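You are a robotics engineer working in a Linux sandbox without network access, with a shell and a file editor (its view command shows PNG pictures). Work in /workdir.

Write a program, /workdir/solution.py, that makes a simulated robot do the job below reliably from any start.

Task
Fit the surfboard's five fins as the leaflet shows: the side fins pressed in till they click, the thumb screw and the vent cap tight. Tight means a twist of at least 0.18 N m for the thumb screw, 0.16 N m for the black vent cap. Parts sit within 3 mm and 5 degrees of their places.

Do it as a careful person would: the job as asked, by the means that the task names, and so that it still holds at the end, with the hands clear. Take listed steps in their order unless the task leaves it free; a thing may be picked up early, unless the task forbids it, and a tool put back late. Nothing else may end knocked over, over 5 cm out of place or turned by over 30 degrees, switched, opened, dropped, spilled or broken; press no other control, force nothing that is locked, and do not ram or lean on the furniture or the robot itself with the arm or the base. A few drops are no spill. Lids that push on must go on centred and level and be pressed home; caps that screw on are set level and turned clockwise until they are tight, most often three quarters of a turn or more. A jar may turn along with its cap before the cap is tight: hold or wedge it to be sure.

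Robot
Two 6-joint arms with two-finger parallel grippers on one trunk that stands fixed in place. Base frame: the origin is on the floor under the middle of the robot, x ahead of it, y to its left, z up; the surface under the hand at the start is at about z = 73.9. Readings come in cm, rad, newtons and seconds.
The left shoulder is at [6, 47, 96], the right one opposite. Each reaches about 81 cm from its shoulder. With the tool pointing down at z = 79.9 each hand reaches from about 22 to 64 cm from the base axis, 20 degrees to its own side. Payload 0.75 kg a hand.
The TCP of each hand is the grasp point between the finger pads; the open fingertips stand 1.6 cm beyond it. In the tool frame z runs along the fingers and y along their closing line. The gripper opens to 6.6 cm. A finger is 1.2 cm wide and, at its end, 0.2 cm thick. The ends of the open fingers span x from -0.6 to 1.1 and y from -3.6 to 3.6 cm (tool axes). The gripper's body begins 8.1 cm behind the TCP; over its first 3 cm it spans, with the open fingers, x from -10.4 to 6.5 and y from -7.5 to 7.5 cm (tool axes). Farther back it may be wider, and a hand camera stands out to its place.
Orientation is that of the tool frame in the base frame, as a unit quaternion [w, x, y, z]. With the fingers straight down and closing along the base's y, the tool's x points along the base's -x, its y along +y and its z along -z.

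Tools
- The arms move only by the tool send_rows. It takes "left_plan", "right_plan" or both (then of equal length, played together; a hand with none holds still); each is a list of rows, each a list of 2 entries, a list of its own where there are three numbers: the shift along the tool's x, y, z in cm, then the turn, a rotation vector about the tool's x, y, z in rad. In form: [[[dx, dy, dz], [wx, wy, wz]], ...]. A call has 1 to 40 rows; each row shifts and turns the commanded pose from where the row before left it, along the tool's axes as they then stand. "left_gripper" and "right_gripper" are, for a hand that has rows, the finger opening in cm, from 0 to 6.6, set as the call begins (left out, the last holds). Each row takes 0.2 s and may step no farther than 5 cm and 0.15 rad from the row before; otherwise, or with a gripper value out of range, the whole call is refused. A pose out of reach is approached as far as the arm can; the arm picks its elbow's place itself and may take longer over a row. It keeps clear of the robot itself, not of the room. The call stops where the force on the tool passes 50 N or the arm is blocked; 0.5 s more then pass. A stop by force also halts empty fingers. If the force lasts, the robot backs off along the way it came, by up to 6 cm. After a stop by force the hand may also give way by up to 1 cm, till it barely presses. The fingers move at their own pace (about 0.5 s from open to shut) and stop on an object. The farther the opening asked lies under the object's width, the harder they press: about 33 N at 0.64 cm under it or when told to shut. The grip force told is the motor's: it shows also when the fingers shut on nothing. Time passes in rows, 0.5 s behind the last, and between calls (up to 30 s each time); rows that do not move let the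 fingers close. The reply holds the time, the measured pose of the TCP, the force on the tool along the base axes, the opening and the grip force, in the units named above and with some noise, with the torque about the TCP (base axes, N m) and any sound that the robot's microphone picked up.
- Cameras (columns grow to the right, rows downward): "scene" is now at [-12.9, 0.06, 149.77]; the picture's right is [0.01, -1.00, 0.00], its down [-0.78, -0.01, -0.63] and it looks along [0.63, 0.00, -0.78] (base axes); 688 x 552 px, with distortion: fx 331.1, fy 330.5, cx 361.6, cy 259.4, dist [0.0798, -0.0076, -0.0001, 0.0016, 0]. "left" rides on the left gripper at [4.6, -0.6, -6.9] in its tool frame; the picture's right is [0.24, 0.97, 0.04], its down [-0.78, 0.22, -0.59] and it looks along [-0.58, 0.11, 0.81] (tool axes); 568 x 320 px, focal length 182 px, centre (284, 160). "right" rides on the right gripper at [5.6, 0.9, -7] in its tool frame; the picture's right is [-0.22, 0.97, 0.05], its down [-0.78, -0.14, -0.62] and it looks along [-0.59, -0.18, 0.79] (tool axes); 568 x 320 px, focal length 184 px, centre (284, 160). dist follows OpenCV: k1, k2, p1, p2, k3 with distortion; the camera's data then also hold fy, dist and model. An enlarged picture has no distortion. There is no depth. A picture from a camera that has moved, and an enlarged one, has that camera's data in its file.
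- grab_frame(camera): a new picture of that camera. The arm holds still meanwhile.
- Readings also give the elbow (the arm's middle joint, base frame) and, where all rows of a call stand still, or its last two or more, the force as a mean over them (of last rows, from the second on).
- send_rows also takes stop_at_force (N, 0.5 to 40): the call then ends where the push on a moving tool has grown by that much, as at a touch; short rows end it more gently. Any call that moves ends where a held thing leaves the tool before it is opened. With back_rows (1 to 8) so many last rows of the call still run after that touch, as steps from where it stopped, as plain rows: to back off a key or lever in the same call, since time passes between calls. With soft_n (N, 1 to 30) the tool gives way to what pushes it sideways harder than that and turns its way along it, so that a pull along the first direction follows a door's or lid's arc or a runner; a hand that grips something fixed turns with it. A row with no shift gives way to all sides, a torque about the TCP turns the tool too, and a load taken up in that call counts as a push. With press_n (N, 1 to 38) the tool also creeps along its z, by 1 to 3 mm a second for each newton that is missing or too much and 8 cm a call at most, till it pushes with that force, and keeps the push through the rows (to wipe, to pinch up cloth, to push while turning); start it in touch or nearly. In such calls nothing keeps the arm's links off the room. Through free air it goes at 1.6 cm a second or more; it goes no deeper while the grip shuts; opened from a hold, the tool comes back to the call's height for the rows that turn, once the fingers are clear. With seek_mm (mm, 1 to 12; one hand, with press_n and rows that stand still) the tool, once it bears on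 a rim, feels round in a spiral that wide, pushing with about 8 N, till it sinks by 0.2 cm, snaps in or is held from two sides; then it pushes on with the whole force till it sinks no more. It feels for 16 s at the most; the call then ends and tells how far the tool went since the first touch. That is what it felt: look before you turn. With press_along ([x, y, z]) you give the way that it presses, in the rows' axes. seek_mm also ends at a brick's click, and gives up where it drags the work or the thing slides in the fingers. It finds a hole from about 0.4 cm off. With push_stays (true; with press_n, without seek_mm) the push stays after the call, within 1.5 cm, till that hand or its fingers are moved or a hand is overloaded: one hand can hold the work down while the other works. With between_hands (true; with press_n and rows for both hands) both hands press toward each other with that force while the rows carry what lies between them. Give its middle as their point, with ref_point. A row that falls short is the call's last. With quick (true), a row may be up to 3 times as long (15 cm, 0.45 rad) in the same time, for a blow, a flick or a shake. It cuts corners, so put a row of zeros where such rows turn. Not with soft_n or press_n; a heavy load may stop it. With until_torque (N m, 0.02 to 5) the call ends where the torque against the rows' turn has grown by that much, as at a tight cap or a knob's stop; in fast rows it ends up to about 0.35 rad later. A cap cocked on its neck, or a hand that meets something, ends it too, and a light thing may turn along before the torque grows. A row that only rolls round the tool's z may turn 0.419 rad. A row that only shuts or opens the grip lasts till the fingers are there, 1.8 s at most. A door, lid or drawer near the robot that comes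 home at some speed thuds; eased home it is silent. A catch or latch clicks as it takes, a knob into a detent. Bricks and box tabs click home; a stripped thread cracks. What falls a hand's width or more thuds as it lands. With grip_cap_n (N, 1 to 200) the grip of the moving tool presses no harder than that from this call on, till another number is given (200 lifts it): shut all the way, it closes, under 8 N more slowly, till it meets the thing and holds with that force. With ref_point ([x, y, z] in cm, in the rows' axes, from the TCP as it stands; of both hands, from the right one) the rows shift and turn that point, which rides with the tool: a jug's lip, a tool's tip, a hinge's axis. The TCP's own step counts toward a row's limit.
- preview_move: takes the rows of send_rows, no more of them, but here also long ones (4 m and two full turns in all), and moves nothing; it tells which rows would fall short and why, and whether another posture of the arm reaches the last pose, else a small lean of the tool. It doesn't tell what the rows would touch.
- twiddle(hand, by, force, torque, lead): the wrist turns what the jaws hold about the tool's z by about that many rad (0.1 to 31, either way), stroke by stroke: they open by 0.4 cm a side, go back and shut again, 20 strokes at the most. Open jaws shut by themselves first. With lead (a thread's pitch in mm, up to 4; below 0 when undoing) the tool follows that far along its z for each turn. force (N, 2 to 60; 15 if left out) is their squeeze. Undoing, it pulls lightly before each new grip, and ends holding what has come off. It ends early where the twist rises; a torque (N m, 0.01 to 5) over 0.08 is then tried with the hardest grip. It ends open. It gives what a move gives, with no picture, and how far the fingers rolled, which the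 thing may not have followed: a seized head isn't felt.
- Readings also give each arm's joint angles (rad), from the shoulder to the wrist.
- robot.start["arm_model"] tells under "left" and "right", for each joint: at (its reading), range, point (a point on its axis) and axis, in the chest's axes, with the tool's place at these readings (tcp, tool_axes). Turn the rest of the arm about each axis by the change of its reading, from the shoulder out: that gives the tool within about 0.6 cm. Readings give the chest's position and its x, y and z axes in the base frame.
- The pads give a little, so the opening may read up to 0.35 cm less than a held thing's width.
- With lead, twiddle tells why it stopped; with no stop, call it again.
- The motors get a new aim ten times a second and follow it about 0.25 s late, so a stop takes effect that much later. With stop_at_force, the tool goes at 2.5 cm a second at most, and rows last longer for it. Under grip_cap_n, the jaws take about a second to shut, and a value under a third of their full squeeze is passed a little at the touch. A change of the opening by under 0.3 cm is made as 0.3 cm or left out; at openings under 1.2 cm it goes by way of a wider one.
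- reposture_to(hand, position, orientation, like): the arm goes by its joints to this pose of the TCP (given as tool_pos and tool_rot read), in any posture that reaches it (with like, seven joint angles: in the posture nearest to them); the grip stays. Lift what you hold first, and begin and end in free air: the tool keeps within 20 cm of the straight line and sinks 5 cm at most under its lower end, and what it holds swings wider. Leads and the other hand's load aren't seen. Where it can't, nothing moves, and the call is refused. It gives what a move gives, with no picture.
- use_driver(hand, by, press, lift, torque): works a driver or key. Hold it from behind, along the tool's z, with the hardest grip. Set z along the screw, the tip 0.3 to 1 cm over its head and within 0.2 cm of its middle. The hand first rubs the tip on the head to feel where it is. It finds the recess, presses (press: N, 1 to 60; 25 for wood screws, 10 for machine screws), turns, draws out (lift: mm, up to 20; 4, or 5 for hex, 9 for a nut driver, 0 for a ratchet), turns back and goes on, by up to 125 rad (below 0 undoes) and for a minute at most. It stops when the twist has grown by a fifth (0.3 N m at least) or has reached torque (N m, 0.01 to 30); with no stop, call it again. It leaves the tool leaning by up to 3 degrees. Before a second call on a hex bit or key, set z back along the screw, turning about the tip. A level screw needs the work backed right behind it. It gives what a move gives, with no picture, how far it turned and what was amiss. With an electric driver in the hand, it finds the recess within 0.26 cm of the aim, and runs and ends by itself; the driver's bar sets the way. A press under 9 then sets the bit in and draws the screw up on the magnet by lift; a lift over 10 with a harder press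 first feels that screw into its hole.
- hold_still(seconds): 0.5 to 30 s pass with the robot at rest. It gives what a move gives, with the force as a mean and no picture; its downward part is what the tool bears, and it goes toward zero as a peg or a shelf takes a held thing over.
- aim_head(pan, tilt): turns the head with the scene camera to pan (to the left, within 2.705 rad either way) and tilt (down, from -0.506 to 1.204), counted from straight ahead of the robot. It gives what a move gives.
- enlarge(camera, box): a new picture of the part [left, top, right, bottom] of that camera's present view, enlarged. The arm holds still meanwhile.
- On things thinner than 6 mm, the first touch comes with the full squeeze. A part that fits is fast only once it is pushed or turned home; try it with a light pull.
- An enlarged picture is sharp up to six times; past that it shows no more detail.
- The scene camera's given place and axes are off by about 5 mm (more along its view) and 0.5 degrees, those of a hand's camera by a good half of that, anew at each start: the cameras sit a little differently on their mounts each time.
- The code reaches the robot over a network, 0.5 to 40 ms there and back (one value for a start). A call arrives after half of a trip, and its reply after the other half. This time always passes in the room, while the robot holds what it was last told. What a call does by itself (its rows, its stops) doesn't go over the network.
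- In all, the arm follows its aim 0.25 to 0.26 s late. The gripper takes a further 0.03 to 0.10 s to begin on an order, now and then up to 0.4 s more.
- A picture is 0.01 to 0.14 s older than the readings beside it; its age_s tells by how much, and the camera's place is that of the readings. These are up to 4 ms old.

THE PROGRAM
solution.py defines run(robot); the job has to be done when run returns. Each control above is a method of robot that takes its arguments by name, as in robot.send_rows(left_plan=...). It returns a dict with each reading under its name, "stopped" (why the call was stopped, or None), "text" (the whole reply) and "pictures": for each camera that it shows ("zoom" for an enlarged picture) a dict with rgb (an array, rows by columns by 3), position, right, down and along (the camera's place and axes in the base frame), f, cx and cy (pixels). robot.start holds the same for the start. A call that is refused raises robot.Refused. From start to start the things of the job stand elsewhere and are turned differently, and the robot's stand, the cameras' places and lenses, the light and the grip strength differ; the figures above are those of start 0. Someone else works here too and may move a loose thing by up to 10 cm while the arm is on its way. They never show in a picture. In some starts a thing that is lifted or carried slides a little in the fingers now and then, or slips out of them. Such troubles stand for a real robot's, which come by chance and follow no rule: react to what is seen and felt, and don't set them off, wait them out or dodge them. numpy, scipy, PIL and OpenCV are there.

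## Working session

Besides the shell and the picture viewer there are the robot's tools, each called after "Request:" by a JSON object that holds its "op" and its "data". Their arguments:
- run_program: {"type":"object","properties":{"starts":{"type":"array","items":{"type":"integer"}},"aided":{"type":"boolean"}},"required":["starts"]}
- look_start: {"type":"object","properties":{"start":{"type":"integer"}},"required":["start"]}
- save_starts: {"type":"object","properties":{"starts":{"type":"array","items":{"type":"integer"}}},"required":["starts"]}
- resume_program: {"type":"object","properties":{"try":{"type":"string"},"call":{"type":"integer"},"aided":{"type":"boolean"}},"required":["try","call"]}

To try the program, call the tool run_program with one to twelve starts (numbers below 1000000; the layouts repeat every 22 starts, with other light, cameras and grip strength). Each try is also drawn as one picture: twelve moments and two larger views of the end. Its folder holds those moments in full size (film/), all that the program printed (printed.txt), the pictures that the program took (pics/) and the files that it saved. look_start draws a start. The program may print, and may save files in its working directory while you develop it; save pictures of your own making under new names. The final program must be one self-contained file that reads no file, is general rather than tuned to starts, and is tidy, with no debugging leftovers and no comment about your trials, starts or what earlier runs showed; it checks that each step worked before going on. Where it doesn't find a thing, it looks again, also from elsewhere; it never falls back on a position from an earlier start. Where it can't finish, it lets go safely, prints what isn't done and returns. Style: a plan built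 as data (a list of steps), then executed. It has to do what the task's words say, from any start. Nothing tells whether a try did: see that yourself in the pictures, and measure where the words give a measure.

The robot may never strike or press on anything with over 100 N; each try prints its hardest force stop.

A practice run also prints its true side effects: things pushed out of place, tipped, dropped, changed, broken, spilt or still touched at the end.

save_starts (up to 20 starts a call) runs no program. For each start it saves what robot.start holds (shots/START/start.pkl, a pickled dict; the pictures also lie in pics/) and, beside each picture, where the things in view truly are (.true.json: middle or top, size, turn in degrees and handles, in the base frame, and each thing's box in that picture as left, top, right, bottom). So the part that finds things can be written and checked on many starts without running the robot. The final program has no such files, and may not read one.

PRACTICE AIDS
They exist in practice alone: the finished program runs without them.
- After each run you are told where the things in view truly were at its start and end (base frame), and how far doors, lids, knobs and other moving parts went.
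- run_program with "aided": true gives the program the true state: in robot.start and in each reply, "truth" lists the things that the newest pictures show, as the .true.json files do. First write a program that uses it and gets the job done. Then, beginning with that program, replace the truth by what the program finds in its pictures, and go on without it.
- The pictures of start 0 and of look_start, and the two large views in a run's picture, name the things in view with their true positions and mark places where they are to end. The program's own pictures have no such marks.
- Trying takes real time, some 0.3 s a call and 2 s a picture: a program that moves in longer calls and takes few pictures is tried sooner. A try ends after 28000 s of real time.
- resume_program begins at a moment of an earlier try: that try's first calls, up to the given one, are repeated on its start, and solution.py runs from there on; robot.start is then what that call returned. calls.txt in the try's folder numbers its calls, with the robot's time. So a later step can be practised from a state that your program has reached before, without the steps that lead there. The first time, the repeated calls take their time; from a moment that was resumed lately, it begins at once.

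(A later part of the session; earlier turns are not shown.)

```bash
cd /workdir && cat src/30_picture.py src/35_board.py src/37_shapes.py
```

```text
# ---------------------------------------------------------------- pictures

class Picture:
    """A picture and its camera; pose is the camera's, as told at first and corrected later."""

    def __init__(self, camera, data):
        self.camera, self.rgb = camera, np.array(data["rgb"], np.float32, order="C")
        left, _, right = np.linalg.svd(np.array([data["right"], data["down"], data["along"]]).T)
        self.told = self.pose = frame(left @ right, data["position"])
        self.focal = np.array([data["f"], data.get("fy", data["f"])])
        self.centre = np.array([data["cx"], data["cy"]]) - .5
        self.dist = data.get("dist")
        self.size = np.array(self.rgb.shape[1::-1])

    def pixels(self, seen):
        """Pixels of points given in the camera's frame."""
        flat = seen[..., :2] / np.maximum(seen[..., 2:], .05)
        if self.dist is not None:
            k1, k2, p1, p2, k3 = self.dist
            square = np.minimum((flat ** 2).sum(-1, keepdims=True), 3)
            flat = (flat * (1 + square * (k1 + square * (k2 + square * k3))
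                            + 2 * (flat @ [p2, p1])[..., None]) + square * [p2, p1])
        return flat * self.focal + self.centre

    def project(self, points):
        return self.pixels((points - self.pose[:3, 3]) @ self.pose[:3, :3])

    def rays(self, pixels):
        flat = (pixels - self.centre) / self.focal
        return unit(np.concatenate([flat, np.ones_like(flat[..., :1])], -1) @ self.pose[:3, :3].T)

    def slopes(self, points):
        """How the points' pixels change as the points move: n by 2 by 3."""
        steps = self.project(points[:, None] + .01 * np.eye(3)) - self.project(points)[:, None]
        return steps.transpose(0, 2, 1) / .01

    def box_round(self, points, most=6.):
        """The box to enlarge so that it shows the points."""
        pixels = np.clip(self.project(points), 0, self.size)
        low, high = pixels.min(0), pixels.max(0)
        half = self.size / 2 * np.clip(((high - low) / self.size).max(), 1 / most, .98)
        middle = np.clip((low + high) / 2, half, self.size - half - 1)
        return [int(value) for value in (*(middle - half), *(middle + half))]

    def hide(self, points):
        """Blank what the hull of the points covers."""
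        seen = carry(inv(self.pose), points)
        pixels = self.pixels(seen[seen[:, 2] > .5]).round().astype(np.int32)
        if len(pixels) > 2:
            cv2.fillConvexPoly(self.rgb, cv2.convexHull(pixels), (np.nan,) * 3)


def sample(image, pixels):
    """The image's values at the pixels; not a number outside it."""
    flat = np.clip(pixels.reshape(-1, 2), -9, 9999).astype(np.float32)
    block = np.resize(flat, (len(flat) // 1024 + 1, 1024, 2))
    values = cv2.remap(image, block, None, cv2.INTER_LINEAR, borderValue=(np.nan,) * 4)
    return values.reshape(-1, *image.shape[2:])[:len(flat)].reshape(pixels.shape[:-1] + image.shape[2:])


def blurred(image, sigma):
    return cv2.GaussianBlur(image.astype(np.float32), (0, 0), sigma)


def find_edges(picture, points, normals, reach, fitting):
    """Seek each outline point's edge across the outline, up to reach cm away.

    fitting(inside, outside) rates the colours on both sides from 0 to 1. Gives which points
    have an edge, the edges' pixels and the directions sought in."""
    slopes, starts = picture.slopes(points), picture.project(points)
    sight = points - picture.pose[:3, 3]
    along = unit(np.einsum("nij,nj->ni", slopes, np.cross(sight, normals)))
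    across = along[:, ::-1] * [1, -1]
    per_cm = np.einsum("ni,nij,nj->n", across, slopes, normals)
    across *= np.sign(per_cm)[:, None]
    span = np.clip(reach * picture.focal[0] / norm(sight, axis=1), 2, 70)
    steps = np.arange(-np.ceil(span.max()) - 5, np.ceil(span.max()) + 5.1, .5)
    lines = starts[:, None] + steps[:, None] * across[:, None]
    colours = sum(sample(picture.rgb, lines + k * along[:, None]) for k in (-1, 0, 1)) / 3
    inside, outside = colours[:, 2:-14], colours[:, 14:-2]
    change = np.nan_to_num(norm(colours[:, 10:-6] - colours[:, 6:-10], axis=2))
    peak = (change >= np.roll(change, 1, 1)) & (change >= np.roll(change, -1, 1))
    near = np.maximum(1 - .6 * (steps[8:-8] / span[:, None]) ** 2, 0) * (abs(steps[8:-8]) <= span[:, None])
    fit = np.nan_to_num(fitting(inside, outside))
    score = peak * (fit > .3) * (change > 8) * fit * np.sqrt(change) * near
    rows, best = np.arange(len(points)), score.argmax(1)
    window = colours[rows[:, None], best[:, None] + np.arange(3, 14)]
    first, jump = window[:, :2].mean(1), window[:, -2:].mean(1) - window[:, :2].mean(1)
    share = np.einsum("nkc,nc->nk", window[:, 2:-2] - first[:, None], jump) / ((jump ** 2).sum(1) + 1)[:, None]
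    fine = 1.75 - np.clip(share, -.2, 1.2).sum(1) / 2
    found = (score[rows, best] > 0) & (abs(fine) < 1.2) & (sight @ picture.pose[:3, 2] > .5)
    return found, starts + (steps[best + 8] + fine)[:, None] * across, across


class Body:
    """Something whose pose is fitted, expected near a pose with a spread (cm and rad) on its axes."""

    def __init__(self, shape, pose, spread=None):
        self.shape, self.pose, self.expected = shape, pose, pose
        self.spread = None if spread is None else np.repeat(spread, 6 // len(spread))
        self.seen, self.doubt = {}, None


def fit_outlines(pictures, bodies, reaches, camera_spread=None):
    """Move the free bodies, and the cameras named in camera_spread, till outlines lie on edges.

    Each body's seen then holds, by camera, the share of its outline that lies on an edge, and
    doubt its pose's covariance. Gives the free cameras as bodies."""
    cameras = {p.camera: Body(None, p.pose, camera_spread[p.camera])
               for p in pictures if p.camera in (camera_spread or {})}
    free = [body for body in (*bodies, *cameras.values()) if body.spread is not None]
    column = {body: slice(6 * k, 6 * k + 6) for k, body in enumerate(free)}
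    prior = np.zeros((6 * len(free),) * 2)
    for body in free:
        axes = np.kron(np.eye(2), body.expected[:3, :3])
        prior[column[body], column[body]] = axes @ np.diag(body.spread ** -2.) @ axes.T
    for reach in reaches:
        matches = []
        for picture, body in itertools.product(pictures, bodies):
            points, normals = body.shape.outline(carry(inv(body.pose), picture.pose[:3, 3]))
            found, edges, across = find_edges(picture, carry(body.pose, points), normals @ body.pose[:3, :3].T,
                                              reach, body.shape.fitting)
            matches.append((picture, body, points[found], edges[found], across[found], len(points)))
        for attempt in range(5):
            normal = prior.copy()
            pull = prior @ np.concatenate([gap(body.pose, body.expected) for body in free])
            for body in bodies:
                body.seen = {}
            for picture, body, points, edges, across, count in matches:
                places = carry(body.pose, points)
                slope = np.einsum("ni,nij->nj", across, picture.slopes(places))
                miss = ((edges - picture.project(places)) * across).sum(1)
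                per_cm = picture.focal[0] / norm(places - picture.pose[:3, 3], axis=1)
                noise = np.hypot(.4, body.shape.ROUGH * per_cm)
                tolerance = np.maximum(noise, reach * per_cm * .5 * .7 ** attempt)
                weight = .15 / noise ** 2 / (1 + (miss / tolerance / 1.5) ** 2) ** 2
                slopes = np.zeros((len(points), len(prior)))
                for mover, sign in ((body, 1), (cameras.get(picture.camera), -1)):
                    if mover in column:
                        slopes[:, column[mover]] = sign * np.c_[slope, np.cross(places - mover.pose[:3, 3], slope)]
                normal += slopes.T @ (slopes * weight[:, None])
                pull += slopes.T @ (miss * weight)
                share = (abs(miss) < 2.5 * noise).sum() / count
                body.seen[picture.camera] = max(share, body.seen.get(picture.camera, 0))
            doubt = inv(normal)
            for body in free:
                body.pose = nudged(body.pose, (doubt @ pull)[column[body]])
                body.doubt = doubt[column[body], column[body]]
            for picture in pictures:
                if picture.camera in cameras:
                    picture.pose = cameras[picture.camera].pose
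    return cameras


# ---------------------------------------------------------------- the things' shapes
# Measures are in cm at size 1. A thing's x points to the board's tail and its z up.

class Boxes:
    """The black boxes in the board's face; the origin is the middle of the centre fin's."""

    ROUGH = .01
    HEIGHT = 9.2        # of the face over the bench
    PLACES = {"centre": (0, 0, 12.8, 2.27), "screw": (-10, 0, 2.27, 1.97), "vent": (-23.5, 0, 2.76, 2.46),
              "far rear": (-4.5, 11.2, 6.45, 2.02), "near rear": (-4.5, -11.2, 6.45, 2.02),
              "far front": (-17.5, 15, 8.47, 2.02), "near front": (-17.5, -15, 8.47, 2.02)}
    HALF_WIDTHS = [(-90, 25), (-28, 22), (-10, 19), (0, 16), (7, 13), (12.8, 10)]

    def __init__(self, size):
        points, normals = [], []
        for (x, y, length, width), sign in itertools.product(self.PLACES.values(), (1, -1)):
            for t in np.linspace(.3 - length / 2, length / 2 - .3, int(length / .35)):
                points.append((x + t, y + sign * width / 2, 0))
                normals.append(sign * Y)
            for t in np.array([-.8, -.6, -.4, .4, .6, .8]) * width / 2:
                points.append((x + sign * length / 2, y + t, 0))
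                normals.append(sign * X)
        self.points, self.normals = size * np.array(points), np.array(normals)

    def outline(self, eye):
        along = np.cross(Z, self.normals)
        normals = unit(np.cross(self.points - eye, along))
        return self.points, normals * np.sign((normals * self.normals).sum(1))[:, None]

    @staticmethod
    def fitting(inside, outside):
        face = np.percentile(np.nan_to_num(outside[..., 1]), 85)
        return 1. * ((outside[..., 1] > np.maximum(1.4 * inside[..., 1] + 15, .55 * face))
                     & (outside[..., 1] > .95 * outside[..., 0]) & (inside[..., 0] < 1.4 * inside[..., 2] + 12))

    def contrast(self, picture, poses):
        """How well the boxes show, for each of the board's poses in the camera's frame."""
        green = blurred(picture.rgb[..., 1], 1.2)
        sides = [sample(green, picture.pixels((self.points[::3] + k * self.normals[::3])
                                              @ poses[:, :3, :3].transpose(0, 2, 1) + poses[:, None, :3, 3]))
                 for k in (-.6, .6, -2.9)]
        return np.nan_to_num(np.minimum(sides[1], sides[2]) - sides[0]).clip(-10, 80).mean(1)


def rim(line, across, half, radius=0., step=.3):
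    """Both edges of a slab's rim: rows of place, outward normal, face normal and rounding."""
    rows = []
    for start, end in itertools.pairwise(np.asarray(line, float)):
        outward, count = unit(np.cross(end - start, across)), int(norm(end - start) / step) + 1
        for k, side in itertools.product(range(count), (1, -1)):
            place = start + (end - start) * (k + .5) / count - radius * outward + side * (half - radius) * across
            rows.append([*place, *outward, *(side * across), radius])
    return rows


def ring(middle, radius, count=24):
    angles = np.linspace(0, 2 * np.pi, count + 1)[:, None]
    return middle + radius / np.cos(np.pi / count) * (np.cos(angles) * X + np.sin(angles) * Y)


def ramp(values, zero, one):
    return np.clip((values - zero) / (one - zero), 0, 1)


def weighted_median(values, weights):
    order = np.argsort(values)
    return values[order[np.searchsorted(np.cumsum(weights[order]), weights.sum() / 2)]]


def hue_purity_light(colours):
    red, green, blue = np.moveaxis(colours, -1, 0)
    light = colours.max(-1)
    hue = np.degrees(np.arctan2(3 ** .5 * (green - blue), 2 * red - green - blue))
    return hue, (light - colours.min(-1)) / (light + 8), light


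class Solid:
    """A shape given by its edges. CREASES tells whether edges inside its outline show too."""

    ROUGH, CREASES = .02, False

    def __init__(self, name, size, edges):
        self.name, self.size = name, size
        edges = np.array(edges)
        self.points, self.rounding = size * edges[:, :3], size * edges[:, 9]
        self.outward, self.faces = edges[:, 3:6], edges[:, 6:9]

    def outline(self, eye):
        """The points of the outline seen from eye, and their normals across the view."""
        rim_seen, face_seen = (((eye - self.points) * normals).sum(1) - self.rounding
                               for normals in (self.outward, self.faces))
        shown = (rim_seen * face_seen < 0) | (self.CREASES & (face_seen > 0))
        normals = unit(np.cross(eye - self.points, np.cross(self.outward, self.faces)))
        normals *= np.sign((normals * (self.outward + (rim_seen * face_seen < 0)[:, None] * self.faces)).sum(1))[:, None]
        return (self.points + self.rounding[:, None] * normals)[shown], normals[shown]

    def fitting(self, inside, outside):
        return ramp(norm(inside - outside, axis=-1), 4, 24)


class Fin(Solid):
    """The origin is the middle of the tab's top."""

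    # The blade's outline from the foot of its leading edge on, in shares of its base and height.
    BLADE = np.array([(-.491, 0), (-.128, .56), (-.065, .646), (.018, .726), (.113, .791), (.51, .988),
                      (.574, 1.001), (.649, .986), (.736, .927), (.735, .882), (.581, .742), (.523, .658),
                      (.454, .462), (.436, .376), (.436, .278), (.488, 0)])
    # Base, height, thickness, and the tab's length, depth and thickness.
    KINDS = {"red": [12.63, 13.33, .79, 11.07, 1.58, .65], "orange": [10.89, 11.06, .645, 6.9, 1.4, .45],
             "yellow": [8.24, 8.4, .645, 4.9, 1.4, .45]}
    HUES = {"red": (-25, 15), "orange": (5, 32), "yellow": (35, 65)}
    PLATE = -11, -5.1, .89, .38     # of the red fin: from, to, half width, thickness

    def __init__(self, name, size, seated=False):
        base, height, thick, length, depth, tab = self.KINDS[name]
        end = 0 if seated else length / 2
        edges = rim(np.insert([(-end, 0), *(self.BLADE * (base, height)), (end, 0)], 1, 0, 1), Y, thick / 2, .19)
        if not seated:
            foot = np.array([(1, 0, -.1), (1, 0, -1), (-1, 0, -1), (-1, 0, -.1)]) * (length / 2, 0, depth)
            edges += rim(foot, Y, tab / 2, .1, .2)
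        if name == "red":
            front, back, half, plate = self.PLATE
            sides = np.array([(back, half), (front, half), (front, -half), (back, -half)])
            edges += rim(np.insert(sides, 2, plate / 2, 1), Z, plate / 2, .03)
        super().__init__(name, size, edges)
        self.base, self.height, self.thick, self.depth = size * np.array([base, height, thick, depth])
        self.seated, self.title = seated, f"{name} fin"

    def spot(self, along, up):
        return np.array([along * self.base, 0, up * self.height])

    def filled(self):
        """Points all over the fin."""
        return np.linspace(self.points[::3], self.spot(.15, .4), 3, endpoint=False).reshape(-1, 3)

    def likeness(self, colours):
        hue, purity, light = hue_purity_light(colours)
        return ramp(abs(hue - np.clip(hue, *self.HUES[self.name])), 7, 0) * ramp(purity, .35, .9) * ramp(light, 25, 90)

    def fitting(self, inside, outside):
        """Colours are rated against the fin's own, which is the commonest fin-like one inside."""
        inner = np.nan_to_num(inside[:, :inside.shape[1] // 2 + 1]).reshape(-1, 3)
        weights = self.likeness(inner) ** 2
        own_hue, own_purity, _ = (weighted_median(values, weights) for values in hue_purity_light(inner))

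        def rating(colours):
            hue, purity, light = hue_purity_light(colours)
            return ramp(abs(hue - own_hue), 22, 6) * ramp(purity / (own_purity + .01), .15, .9) * ramp(light, 25, 70)

        return ramp(rating(inside) - rating(outside), 0, .4)


class Knob(Solid):
    """The thumb screw or the vent cap; the origin is the middle of its head."""

    ROUGH = .04
    # The head's radius and height, how far below its middle the tip is, and that middle over the holder's top.
    KINDS = {"screw": [1.22, 1.25, 2.58, 1.18], "vent": [1.38, 1.38, 1.9, .82]}
    TITLES = {"screw": "thumb screw", "vent": "vent cap"}

    def __init__(self, name, size):
        radius, height = self.KINDS[name][:2]
        super().__init__(name, size, rim(ring(0 * Z, radius, 36), Z, height / 2, .05))
        self.radius, self.height, self.depth, self.stored = size * np.array(self.KINDS[name])
        self.CREASES, self.thick, self.title = name == "screw", 2 * self.radius, self.TITLES[name]

    def likeness(self, colours):
        _, purity, light = hue_purity_light(colours)
        return ramp(light, 110, 60) if self.name == "vent" else ramp(purity, .4, .2)

    def fitting(self, inside, outside):
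        if self.name == "screw":
            return super().fitting(inside, outside)
        return ramp(outside.max(-1) / (inside.max(-1) + 5), 1.1, 2) * ramp(inside.max(-1), 150, 90)


class Block(Solid):
    """The screw holder; the origin is the middle of its top, with the vent cap toward x."""

    CREASES = True
    LENGTH, WIDTH, HEIGHT = 12, 5, 2.4
    SEATS = {"screw": -3, "vent": 3}

    def __init__(self, size):
        half = np.array([self.LENGTH, self.WIDTH, self.HEIGHT]) / 2
        edges = rim(half * [(1, 1, -1), (-1, 1, -1), (-1, -1, -1), (1, -1, -1), (1, 1, -1)], Z, half[2])
        for end in ([(-1, 0, -2), (-1, 0, 0)], [(1, 0, 0), (1, 0, -2)]):
            edges += rim(half * end, Y, half[1])
        super().__init__("screw holder", size, edges)
        self.thick, self.depth, self.title = size * self.WIDTH, size * self.HEIGHT, self.name
        self.colour = None      # of its top, once it has been seen

    def likeness(self, colours):
        return ramp(norm(colours - self.colour, axis=-1), 60, 10)

    def fitting(self, inside, outside):
        wooden = ramp((inside[..., 0] - inside[..., 2]) / (inside.max(-1) + 8), .08, .22)
        return wooden * super().fitting(inside, outside)


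def search(parts, pictures, places, turns, margin=.4):
    """For each turn of a group of shapes with their poses, its score and pose at the best place; the best first."""
    views = [(shape, seat, picture, blurred(shape.likeness(picture.rgb), 1.))
             for (shape, seat), picture in itertools.product(parts, pictures)]

    def scores(axes, spots, count, apart):
        total = 0
        for shape, seat, picture, likeness in views:
            pose = frame(axes) @ seat
            points, normals = shape.outline(carry(inv(pose), picture.pose[:3, 3] - spots.mean(0)))
            some = np.linspace(0, len(points) - 1, count + 2).astype(int)[1:-1]
            inside, outside = (sample(likeness, picture.project(carry(pose, (points + k * normals)[some]) + spots[:, None]))
                               for k in (-apart, apart))
            total = total + np.nan_to_num(inside - outside).mean(1) / len(views)
        return total

    found = []
    for axes in turns:
        likely = places[np.argsort(scores(axes, places, 8, 1.5 * margin))[-100:]]
        fine = scores(axes, likely, 40, margin)
        found.append((fine.max(), frame(axes, likely[fine.argmax()])))
    return sorted(found, key=lambda each: -each[0])


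def grid(low, high, height, cell):
    xs, ys = (np.arange(a, b + 1e-6, cell) for a, b in zip(low, high))
    return np.stack(np.broadcast_arrays(xs[:, None], ys, height), -1)
```

```bash
cd /workdir && cat src/40_rig.py src/45_part.py src/70_plan.py
```

```text
# ---------------------------------------------------------------- calibration

BENCH_HEIGHT = 73.9


class Rig:
    """Both arms and the head camera, calibrated against the boxes of the strapped-down board."""

    # Stations from which a hand looks at the board: the place from the centre box, yaw, lean, side.
    STATIONS = {
        "left": [((-8, 12, 19), 180, 0, 0), ((-3, 15, 18), 130, 10, 0), ((0, 17, 17), 90, 0, 0),
                 ((-6, 14, 17), 180, 5, -30), ((-3, 12, 15), -130, 20, 0), ((-2, 14, 18), -90, 15, 0),
                 ((2, 18, 14), -90, 55, 0), ((6, 18, 13), -90, 35, -15), ((-7, 14, 11), -90, 35, 0)],
        "right": [((-15, -21, 22), -135, 0, 0), ((-11, -17, 21), -90, -10, 0), ((-9, -18, 23), 180, 0, 25),
                  ((-8, -16, 24), 135, 45, 15), ((-6, -13, 25), 90, 75, 0), ((-3, -12, 22), 90, 55, 0),
                  ((-7, -14, 24), 80, 62, -15)]}

    def __init__(self, robot):
        self.link = Link(robot)
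        self.left, self.right = Arm(self.link, "left"), Arm(self.link, "right")
        self.arms = {"left": self.left, "right": self.right}
        self.views = {side: Picture(side, robot.start["pictures"][side]) for side in self.arms}
        self.told_eyes = {side: arm.eye for side, arm in self.arms.items()}
        self.size, self.board, self.head = 1., None, None
        self.sightings, self.errors = [], np.zeros(47)
        self.carried = None

    def look(self, camera, points=None, most=6.):
        """A picture, enlarged round the points if any, with the camera's calibrated pose."""
        pose = self.head if camera == "scene" else self.arms[camera].pose() @ self.arms[camera].eye
        self.views[camera].pose = pose
        picture = self.link.picture(camera, None if points is None else self.views[camera].box_round(points, most))
        picture.pose = pose
        return picture

    def without_hands(self, picture):
        """The picture with the grippers' fingers blanked; for the head camera, all their parts."""
        for side, arm in self.arms.items():
            for loft in gripper_lofts(arm.reading("width"))[:4 if side == picture.camera else None]:
                if picture.camera in ("scene", side):
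                    picture.hide(carry(arm.pose(), corners(loft)))
        return picture

    def measure(self, body, where, arm=None, reaches=(.8, .5, .3, .15), least=.42, guesses=()):
        """Fit the body to new pictures of the head and the arm; give its pose and correct the arm's.

        If it fits badly where it is expected, the guesses are tried as its poses too."""
        points = carry(body.pose, body.shape.points)
        pictures = [self.look("scene", np.r_[points + 1.5, points - 1.5])]
        if arm:
            pictures.append(self.without_hands(self.look(arm.side)))
        eye, fits = pictures[-1].pose, []
        for guess in (body.pose, *guesses):
            body.pose, body.expected, pictures[-1].pose = guess, guess, eye
            fit_outlines(pictures, [body, Body(Boxes(self.size), self.board)], reaches, arm and {arm.side: (.15, .004)})
            fits.append((sum(body.seen.values()) + .1 * (not fits), max(body.seen.values()), body.pose, pictures[-1].pose))
            if fits[-1][1] > .75:
                break
        _, seen, pose, eye = max(fits, key=lambda fit: fit[0])
        if seen < least:
            raise Missing(f"the {body.shape.title} is not to be seen {where}")
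        if arm:
            arm.local = arm.local + gap(arm.pose(), eye @ inv(arm.eye))
        return pose

    def park(self, arm):
        """Take the hand up and out of the head camera's view of the work."""
        arm.travel(hand_pose(arm.shoulder + [24, 6, 12], 180), BENCH_HEIGHT + 29)

    def peer(self, arm, place):
        """Hold the hand high up so that its camera looks at the place."""
        way = (place - arm.shoulder)[:2]
        slant = np.clip(1.2 * (norm(way) - 38), 0, 42)
        sight = hand_pose(np.r_[place[:2], self.bench + 6], np.degrees(np.arctan2(-way[1], -way[0])), -slant)
        arm.move(arm.reachable(backed(sight, 24 / np.cos(rad(slant))) @ frame(turn(rad(10) * Y))), grip=6.6)

    def other(self, arm):
        return self.left if arm is self.right else self.right

    def draw_back(self):
        """Take each hand that carries nothing off the work."""
        if self.carried and not self.carried.is_in(self.carried.arm):
            self.carried.put(self.carried.pose)
            self.carried = None
        for arm in self.arms.values():
            arm.relax()
            if not self.carried or self.carried.arm is not arm:
                if arm.reading("width") > .3:
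                    arm.grip(min(6.6, arm.reading("width") + 1.3))
                arm.move(arm.reachable(backed(arm.pose(), 5), 0), 1.)
                self.park(arm)

    def find_board(self):
        for arm in self.arms.values():
            self.park(arm)
        for pan, tilt in ((.1, .85), (.4, .8), (-.2, .8)):
            self.link.act("aim_head", pan=pan, tilt=tilt)
            view = self.views["scene"] = self.link.picture("scene")
            self.head = view.told
            self.size, self.board = self.search_board(view)
            boxes = Boxes(self.size)
            picture = self.look("scene", carry(self.board, 1.15 * boxes.points + X))
            board = Body(boxes, self.board, (2, 2, 4, .01, .01, .1))
            fit_outlines([picture], [board], (1, .7, .4, .2))
            if board.seen["scene"] > .6:
                self.sight("scene", [picture], board.pose)
                self.first_board, self.first_size = self.board, self.size
                return self.adjust()
        raise Trouble("the board's fin boxes are not to be seen")

    @staticmethod
    def search_board(view, cell=.35):
        """Match the boxes' pattern against the dark marks in a view from above."""
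        plan = grid((15, -25), (90, 80), BENCH_HEIGHT + Boxes.HEIGHT, cell)
        green = np.nan_to_num(sample(view.rgb, view.project(plan))[..., 1])
        dark = cv2.morphologyEx(green, cv2.MORPH_BLACKHAT, np.ones((13, 13)))
        span = np.arange(-66, 67) * cell
        offsets = np.stack(np.broadcast_arrays(span[:, None], span, 0.), -1)
        best = (-1,)
        for size, yaw in itertools.product(np.arange(.86, 1.15, .025), rad(np.arange(-120, -59, 2))):
            spots = offsets @ turn(Z * yaw) / size - 9 * X
            pattern = sum((abs(spots[..., 0] - x) < length / 2) & (abs(spots[..., 1] - y) < width / 2)
                          for x, y, length, width in Boxes.PLACES.values())
            _, score, _, (column, row) = cv2.minMaxLoc(
                cv2.matchTemplate(dark, pattern.astype(np.float32), cv2.TM_CCOEFF_NORMED))
            if score > best[0]:
                best = score, size, upright(plan[row + 66, column + 66], yaw) @ frame(place=9 * size * X)
        return best[1:]

    def sight(self, camera, pictures, board_pose):
        """Note where the pictures put their camera against the board, if they show enough of it."""
        board = Body(Boxes(self.size), board_pose)
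        fit_outlines(pictures, [board], (1, .8, .5), {camera: (1, .05)})
        eye = fit_outlines(pictures, [board], (.4, .25, .12), {camera: (3, .1)})[camera]
        if board.seen[camera] < .3:
            return False
        pose = inv(board_pose) @ eye.pose
        pose[:3, 3] /= self.size
        doubt = eye.doubt + np.diag(np.repeat([.04, .002], 3) ** 2) * (camera in self.arms)
        joints = self.arms[camera].joints() if camera in self.arms else None
        self.sightings.append((camera, joints, pose, np.linalg.cholesky(inv(doubt)).T))
        return True

    def adjust(self):
        """Fit the board's pose and size and the errors of cameras and joints to all sightings."""
        per_arm = np.r_[.015, .015, .015, .05, .05, .05, 1e-5, .001, .002, .015, .015, 1e-5, [.2] * 3, [.003] * 3]
        spread = np.r_[5, 5, 5, .2, .1, .3, .3, .5, [.005] * 3, per_arm, per_arm]

        def take(errors):
            values = errors * spread
            self.board = nudged(self.first_board, np.r_[values[:3], 0, 0, values[3]])
            self.size = self.first_size * (1 + values[4])
            self.head = self.views["scene"].told @ nudged(frame(), values[5:11])
            for (side, arm), own in zip(self.arms.items(), values[11:].reshape(2, 3, 6)):
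                arm.offset, arm.flex, arm.eye = own[0], own[1], nudged(self.told_eyes[side], own[2])

        def misfit(errors):
            take(errors)
            misses = [errors, [(self.bench - BENCH_HEIGHT) / .8]]
            for camera, joints, pose, weights in self.sightings:
                arm = self.arms.get(camera)
                expected = arm.forward(joints + arm.hidden(joints)) @ arm.eye if arm else self.head
                miss = weights @ gap(expected, self.board @ frame(pose[:3, :3], pose[:3, 3] * self.size))
                misses.append(miss / (1 + miss @ miss / 25) ** .3)
            return np.concatenate(misses)

        self.errors = least_squares(misfit, self.errors, ftol=1e-4, max_nfev=25).x
        take(self.errors)

    @property
    def bench(self):
        return self.board[2, 3] - Boxes.HEIGHT * self.size

    def seat(self, name):
        """The pose of a box's mouth."""
        return self.board @ frame(place=self.size * np.r_[Boxes.PLACES[name][:2], 0])

    def over_board(self, points, margin=0.):
        """Which points lie over or under the board, widened by the margin."""
        x, y, _ = carry(inv(self.board), points).T
        return abs(y) - margin < self.size * np.interp((x - margin) / self.size, *np.transpose(Boxes.HALF_WIDTHS), right=-99)

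    def calibrate(self, side):
        """Look at the board from several stations and learn how the arm's readings are off."""
        arm, count = self.arms[side], 0
        for place, *angles in self.STATIONS[side]:
            pose = arm.reachable(hand_pose(self.board[:3, 3] + place, *angles), .1)
            if arm.leeway(pose) < .05:
                continue
            arm.move(pose, grip=6.6)
            if self.sight_board(arm):
                count += 1
                if count in (1, 3):
                    self.adjust()
        if count < 4:
            raise Trouble(f"the {side} hand's camera does not find the board")
        self.adjust()
        self.park(arm)

    def sight_board(self, arm):
        boxes, picture = Boxes(self.size), self.without_hands(self.look(arm.side))
        swings = rad(list(itertools.product(np.arange(-11, 11.1, 1), np.arange(-11, 11.1, 1), np.arange(-8, 9, 2))))
        turned = np.tile(np.eye(4), (len(swings), 1, 1))
        turned[:, :3, :3] = turn(swings)
        best = turned[boxes.contrast(picture, turned @ inv(picture.pose) @ self.board).argmax()]
        seeming = carry(picture.pose @ best @ inv(picture.pose) @ self.board, 1.1 * boxes.points + X)
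        pictures, box = [picture], picture.box_round(seeming)
        if box[2] - box[0] < .6 * picture.size[0]:
            pictures.append(self.without_hands(self.look(arm.side, seeming)))
        for each in pictures:
            each.pose = each.pose @ inv(best)
        return self.sight(arm.side, pictures, self.board)


# ---------------------------------------------------------------- handling

class Part:
    """A loose thing: where it stands, or where it sits in the hand that holds it."""

    def __init__(self, rig, shape, pose):
        self.rig, self.shape, self.arm, self.seat = rig, shape, None, pose

    @property
    def pose(self):
        return self.arm.pose() @ self.seat if self.arm else self.seat

    def put(self, pose, arm=None):
        self.arm, self.seat = arm, inv(arm.pose()) @ pose if arm else pose

    def hand_for(self, pose):
        """Where the hand has to be for the part to have that pose."""
        return pose @ inv(self.seat)

    def is_in(self, arm):
        return arm.reading("width") > .6 * self.shape.thick

    def check_hold(self, arm):
        if not self.is_in(arm):
            raise Trouble(f"the {arm.side} hand does not hold the {self.shape.title}")

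    def see_in_hand(self, viewer, spread, reaches, least=.42):
        """Measure how the part sits in the fingers, in which it may have slid or swung."""
        self.check_hold(self.arm)
        pads = backed(self.arm.pose(), -1)
        slides = [*itertools.product((0, reaches[0], -reaches[0]), (0, reaches[0], -reaches[0]), (0, .2, -.2)),
                  *((0, 0, way * swing) for swing in np.arange(.4, 1.7, .2) for way in (1, -1))]
        guesses = [pads @ frame(turn(swing * Y), (x, 0, z)) @ inv(pads) @ self.pose for x, z, swing in slides]
        body = Body(self.shape, self.pose, spread)
        self.put(self.rig.measure(body, "in the hand", viewer, reaches, least, guesses[1:]), self.arm)

    def clasp(self, arm):
        pose = self.pose
        arm.grip(0)
        self.check_hold(arm)
        self.put(pose, arm)

    def release(self, opening):
        arm, self.rig.carried = self.arm, None
        self.put(self.pose)
        arm.relax()
        arm.grip(opening)

    def depth(self, mouth):
        """How far the part is below the pose in which it just meets its hole."""
        return mouth[2, 3] - self.pose[2, 3]

    def bear(self, mouth, force, deeper, aside=(0, 0)):
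        goal = shifted(mouth, np.r_[aside, -self.depth(mouth) - deeper])
        self.arm.bear([self.hand_for(goal)], force, mouth[:3, 3] - self.shape.depth * Z)
        self.check_hold(self.arm)

    def sink(self, mouth, enough, aside=(0, 0)):
        """Lower the part lightly till it rests on something; tell whether it has sunk enough first."""
        force = 0
        for _ in range(16):
            before = self.depth(mouth)
            self.bear(mouth, force, .25, aside)
            if self.depth(mouth) > enough:
                return True
            if self.depth(mouth) < before + .08:
                force += 2.5
                if force > 5 or self.arm.reading("contact_force")[2] > 5:
                    break
        return False

    def feel_in(self, mouth, enough, spread):
        """Lower the part into its hole; where it meets the rim, try again beside that."""
        angles = 2.4 * np.arange(8)
        for aside in spread * np.linspace(0, 1, 8)[:, None] * np.c_[np.cos(angles), np.sin(angles)]:
            self.arm.move(self.hand_for(shifted(mouth, np.r_[aside, -self.depth(mouth)])), .3, within=.07)
            if self.sink(mouth, enough, aside):
                return True
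            self.bear(mouth, 0, -.25, aside)
        return False

    def lift_off(self, mouth, height):
        self.arm.relax()
        self.arm.move(shifted(self.arm.pose(), (self.depth(mouth) + height) * Z), .4)

    def set_down(self, place):
        """Lower the part onto the surface at that place, and let go."""
        goal = frame(self.pose[:3, :3], place + self.shape.depth * Z)
        self.arm.travel(self.arm.reachable(self.hand_for(shifted(goal, 2 * Z))), place[2] + 18)
        self.sink(frame(goal[:3, :3], np.r_[self.pose[:2, 3], goal[2, 3]]), 1.5)
        self.release(min(6.6, self.shape.thick + 2))


# ---------------------------------------------------------------- the job

ATTEMPTS = 4


def make_plan(rig, fins, knobs):
    """The steps in the leaflet's order: what each is called, what does it, and with which arguments."""
    plan = [
        ("find the board", rig.find_board, ()),
        ("calibrate the left arm", rig.calibrate, ("left",)),
        ("calibrate the right arm", rig.calibrate, ("right",)),
        ("set the red centre fin in", fins.insert, ("centre",)),
        ("seat the red centre fin", fins.press_home, ("centre", False)),
        ("bring the screw holder within reach", knobs.fetch_holder, ()),
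        ("set the thumb screw in", knobs.insert, ("screw",)),
        ("tighten the thumb screw", knobs.tighten, ("screw", .18)),
        ("set the vent cap in", knobs.insert, ("vent",)),
        ("tighten the vent cap", knobs.tighten, ("vent", .16)),
        ("put the screw holder back", knobs.return_holder, ()),
    ]
    for box in ("far rear", "near rear", "far front", "near front"):
        plan += [(f"set the {box} fin in", fins.insert, (box,)),
                 (f"press the {box} fin till it clicks", fins.press_home, (box, True))]
    return plan


def carry_out(rig, title, action, arguments):
    """Do one step; after a trouble, draw the hands back and go on from what is then seen."""
    for _ in range(ATTEMPTS):
        try:
            action(*arguments)
            return True
        except Trouble as trouble:
            print(f"{title}: {trouble}")
        with contextlib.suppress(Trouble):
            rig.draw_back()
    return False


def let_go(rig):
    """Lower what is still carried onto the board, open the fingers and take the hands away."""
    with contextlib.suppress(Trouble):
        if rig.carried:
            rig.carried.set_down(carry(rig.board, rig.size * np.array([6, -7, 0])))
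        rig.draw_back()


def run(robot):
    rig = Rig(robot)
    fins = FinWork(rig)
    plan = make_plan(rig, fins, KnobWork(rig, fins))
    for number, step in enumerate(plan):
        if not carry_out(rig, *step):
            let_go(rig)
            print("Not done: " + "; ".join(title for title, _, _ in plan[number:]) + ".")
            return
    print("All five fins are fitted, and the thumb screw and the vent cap are tight.")
```

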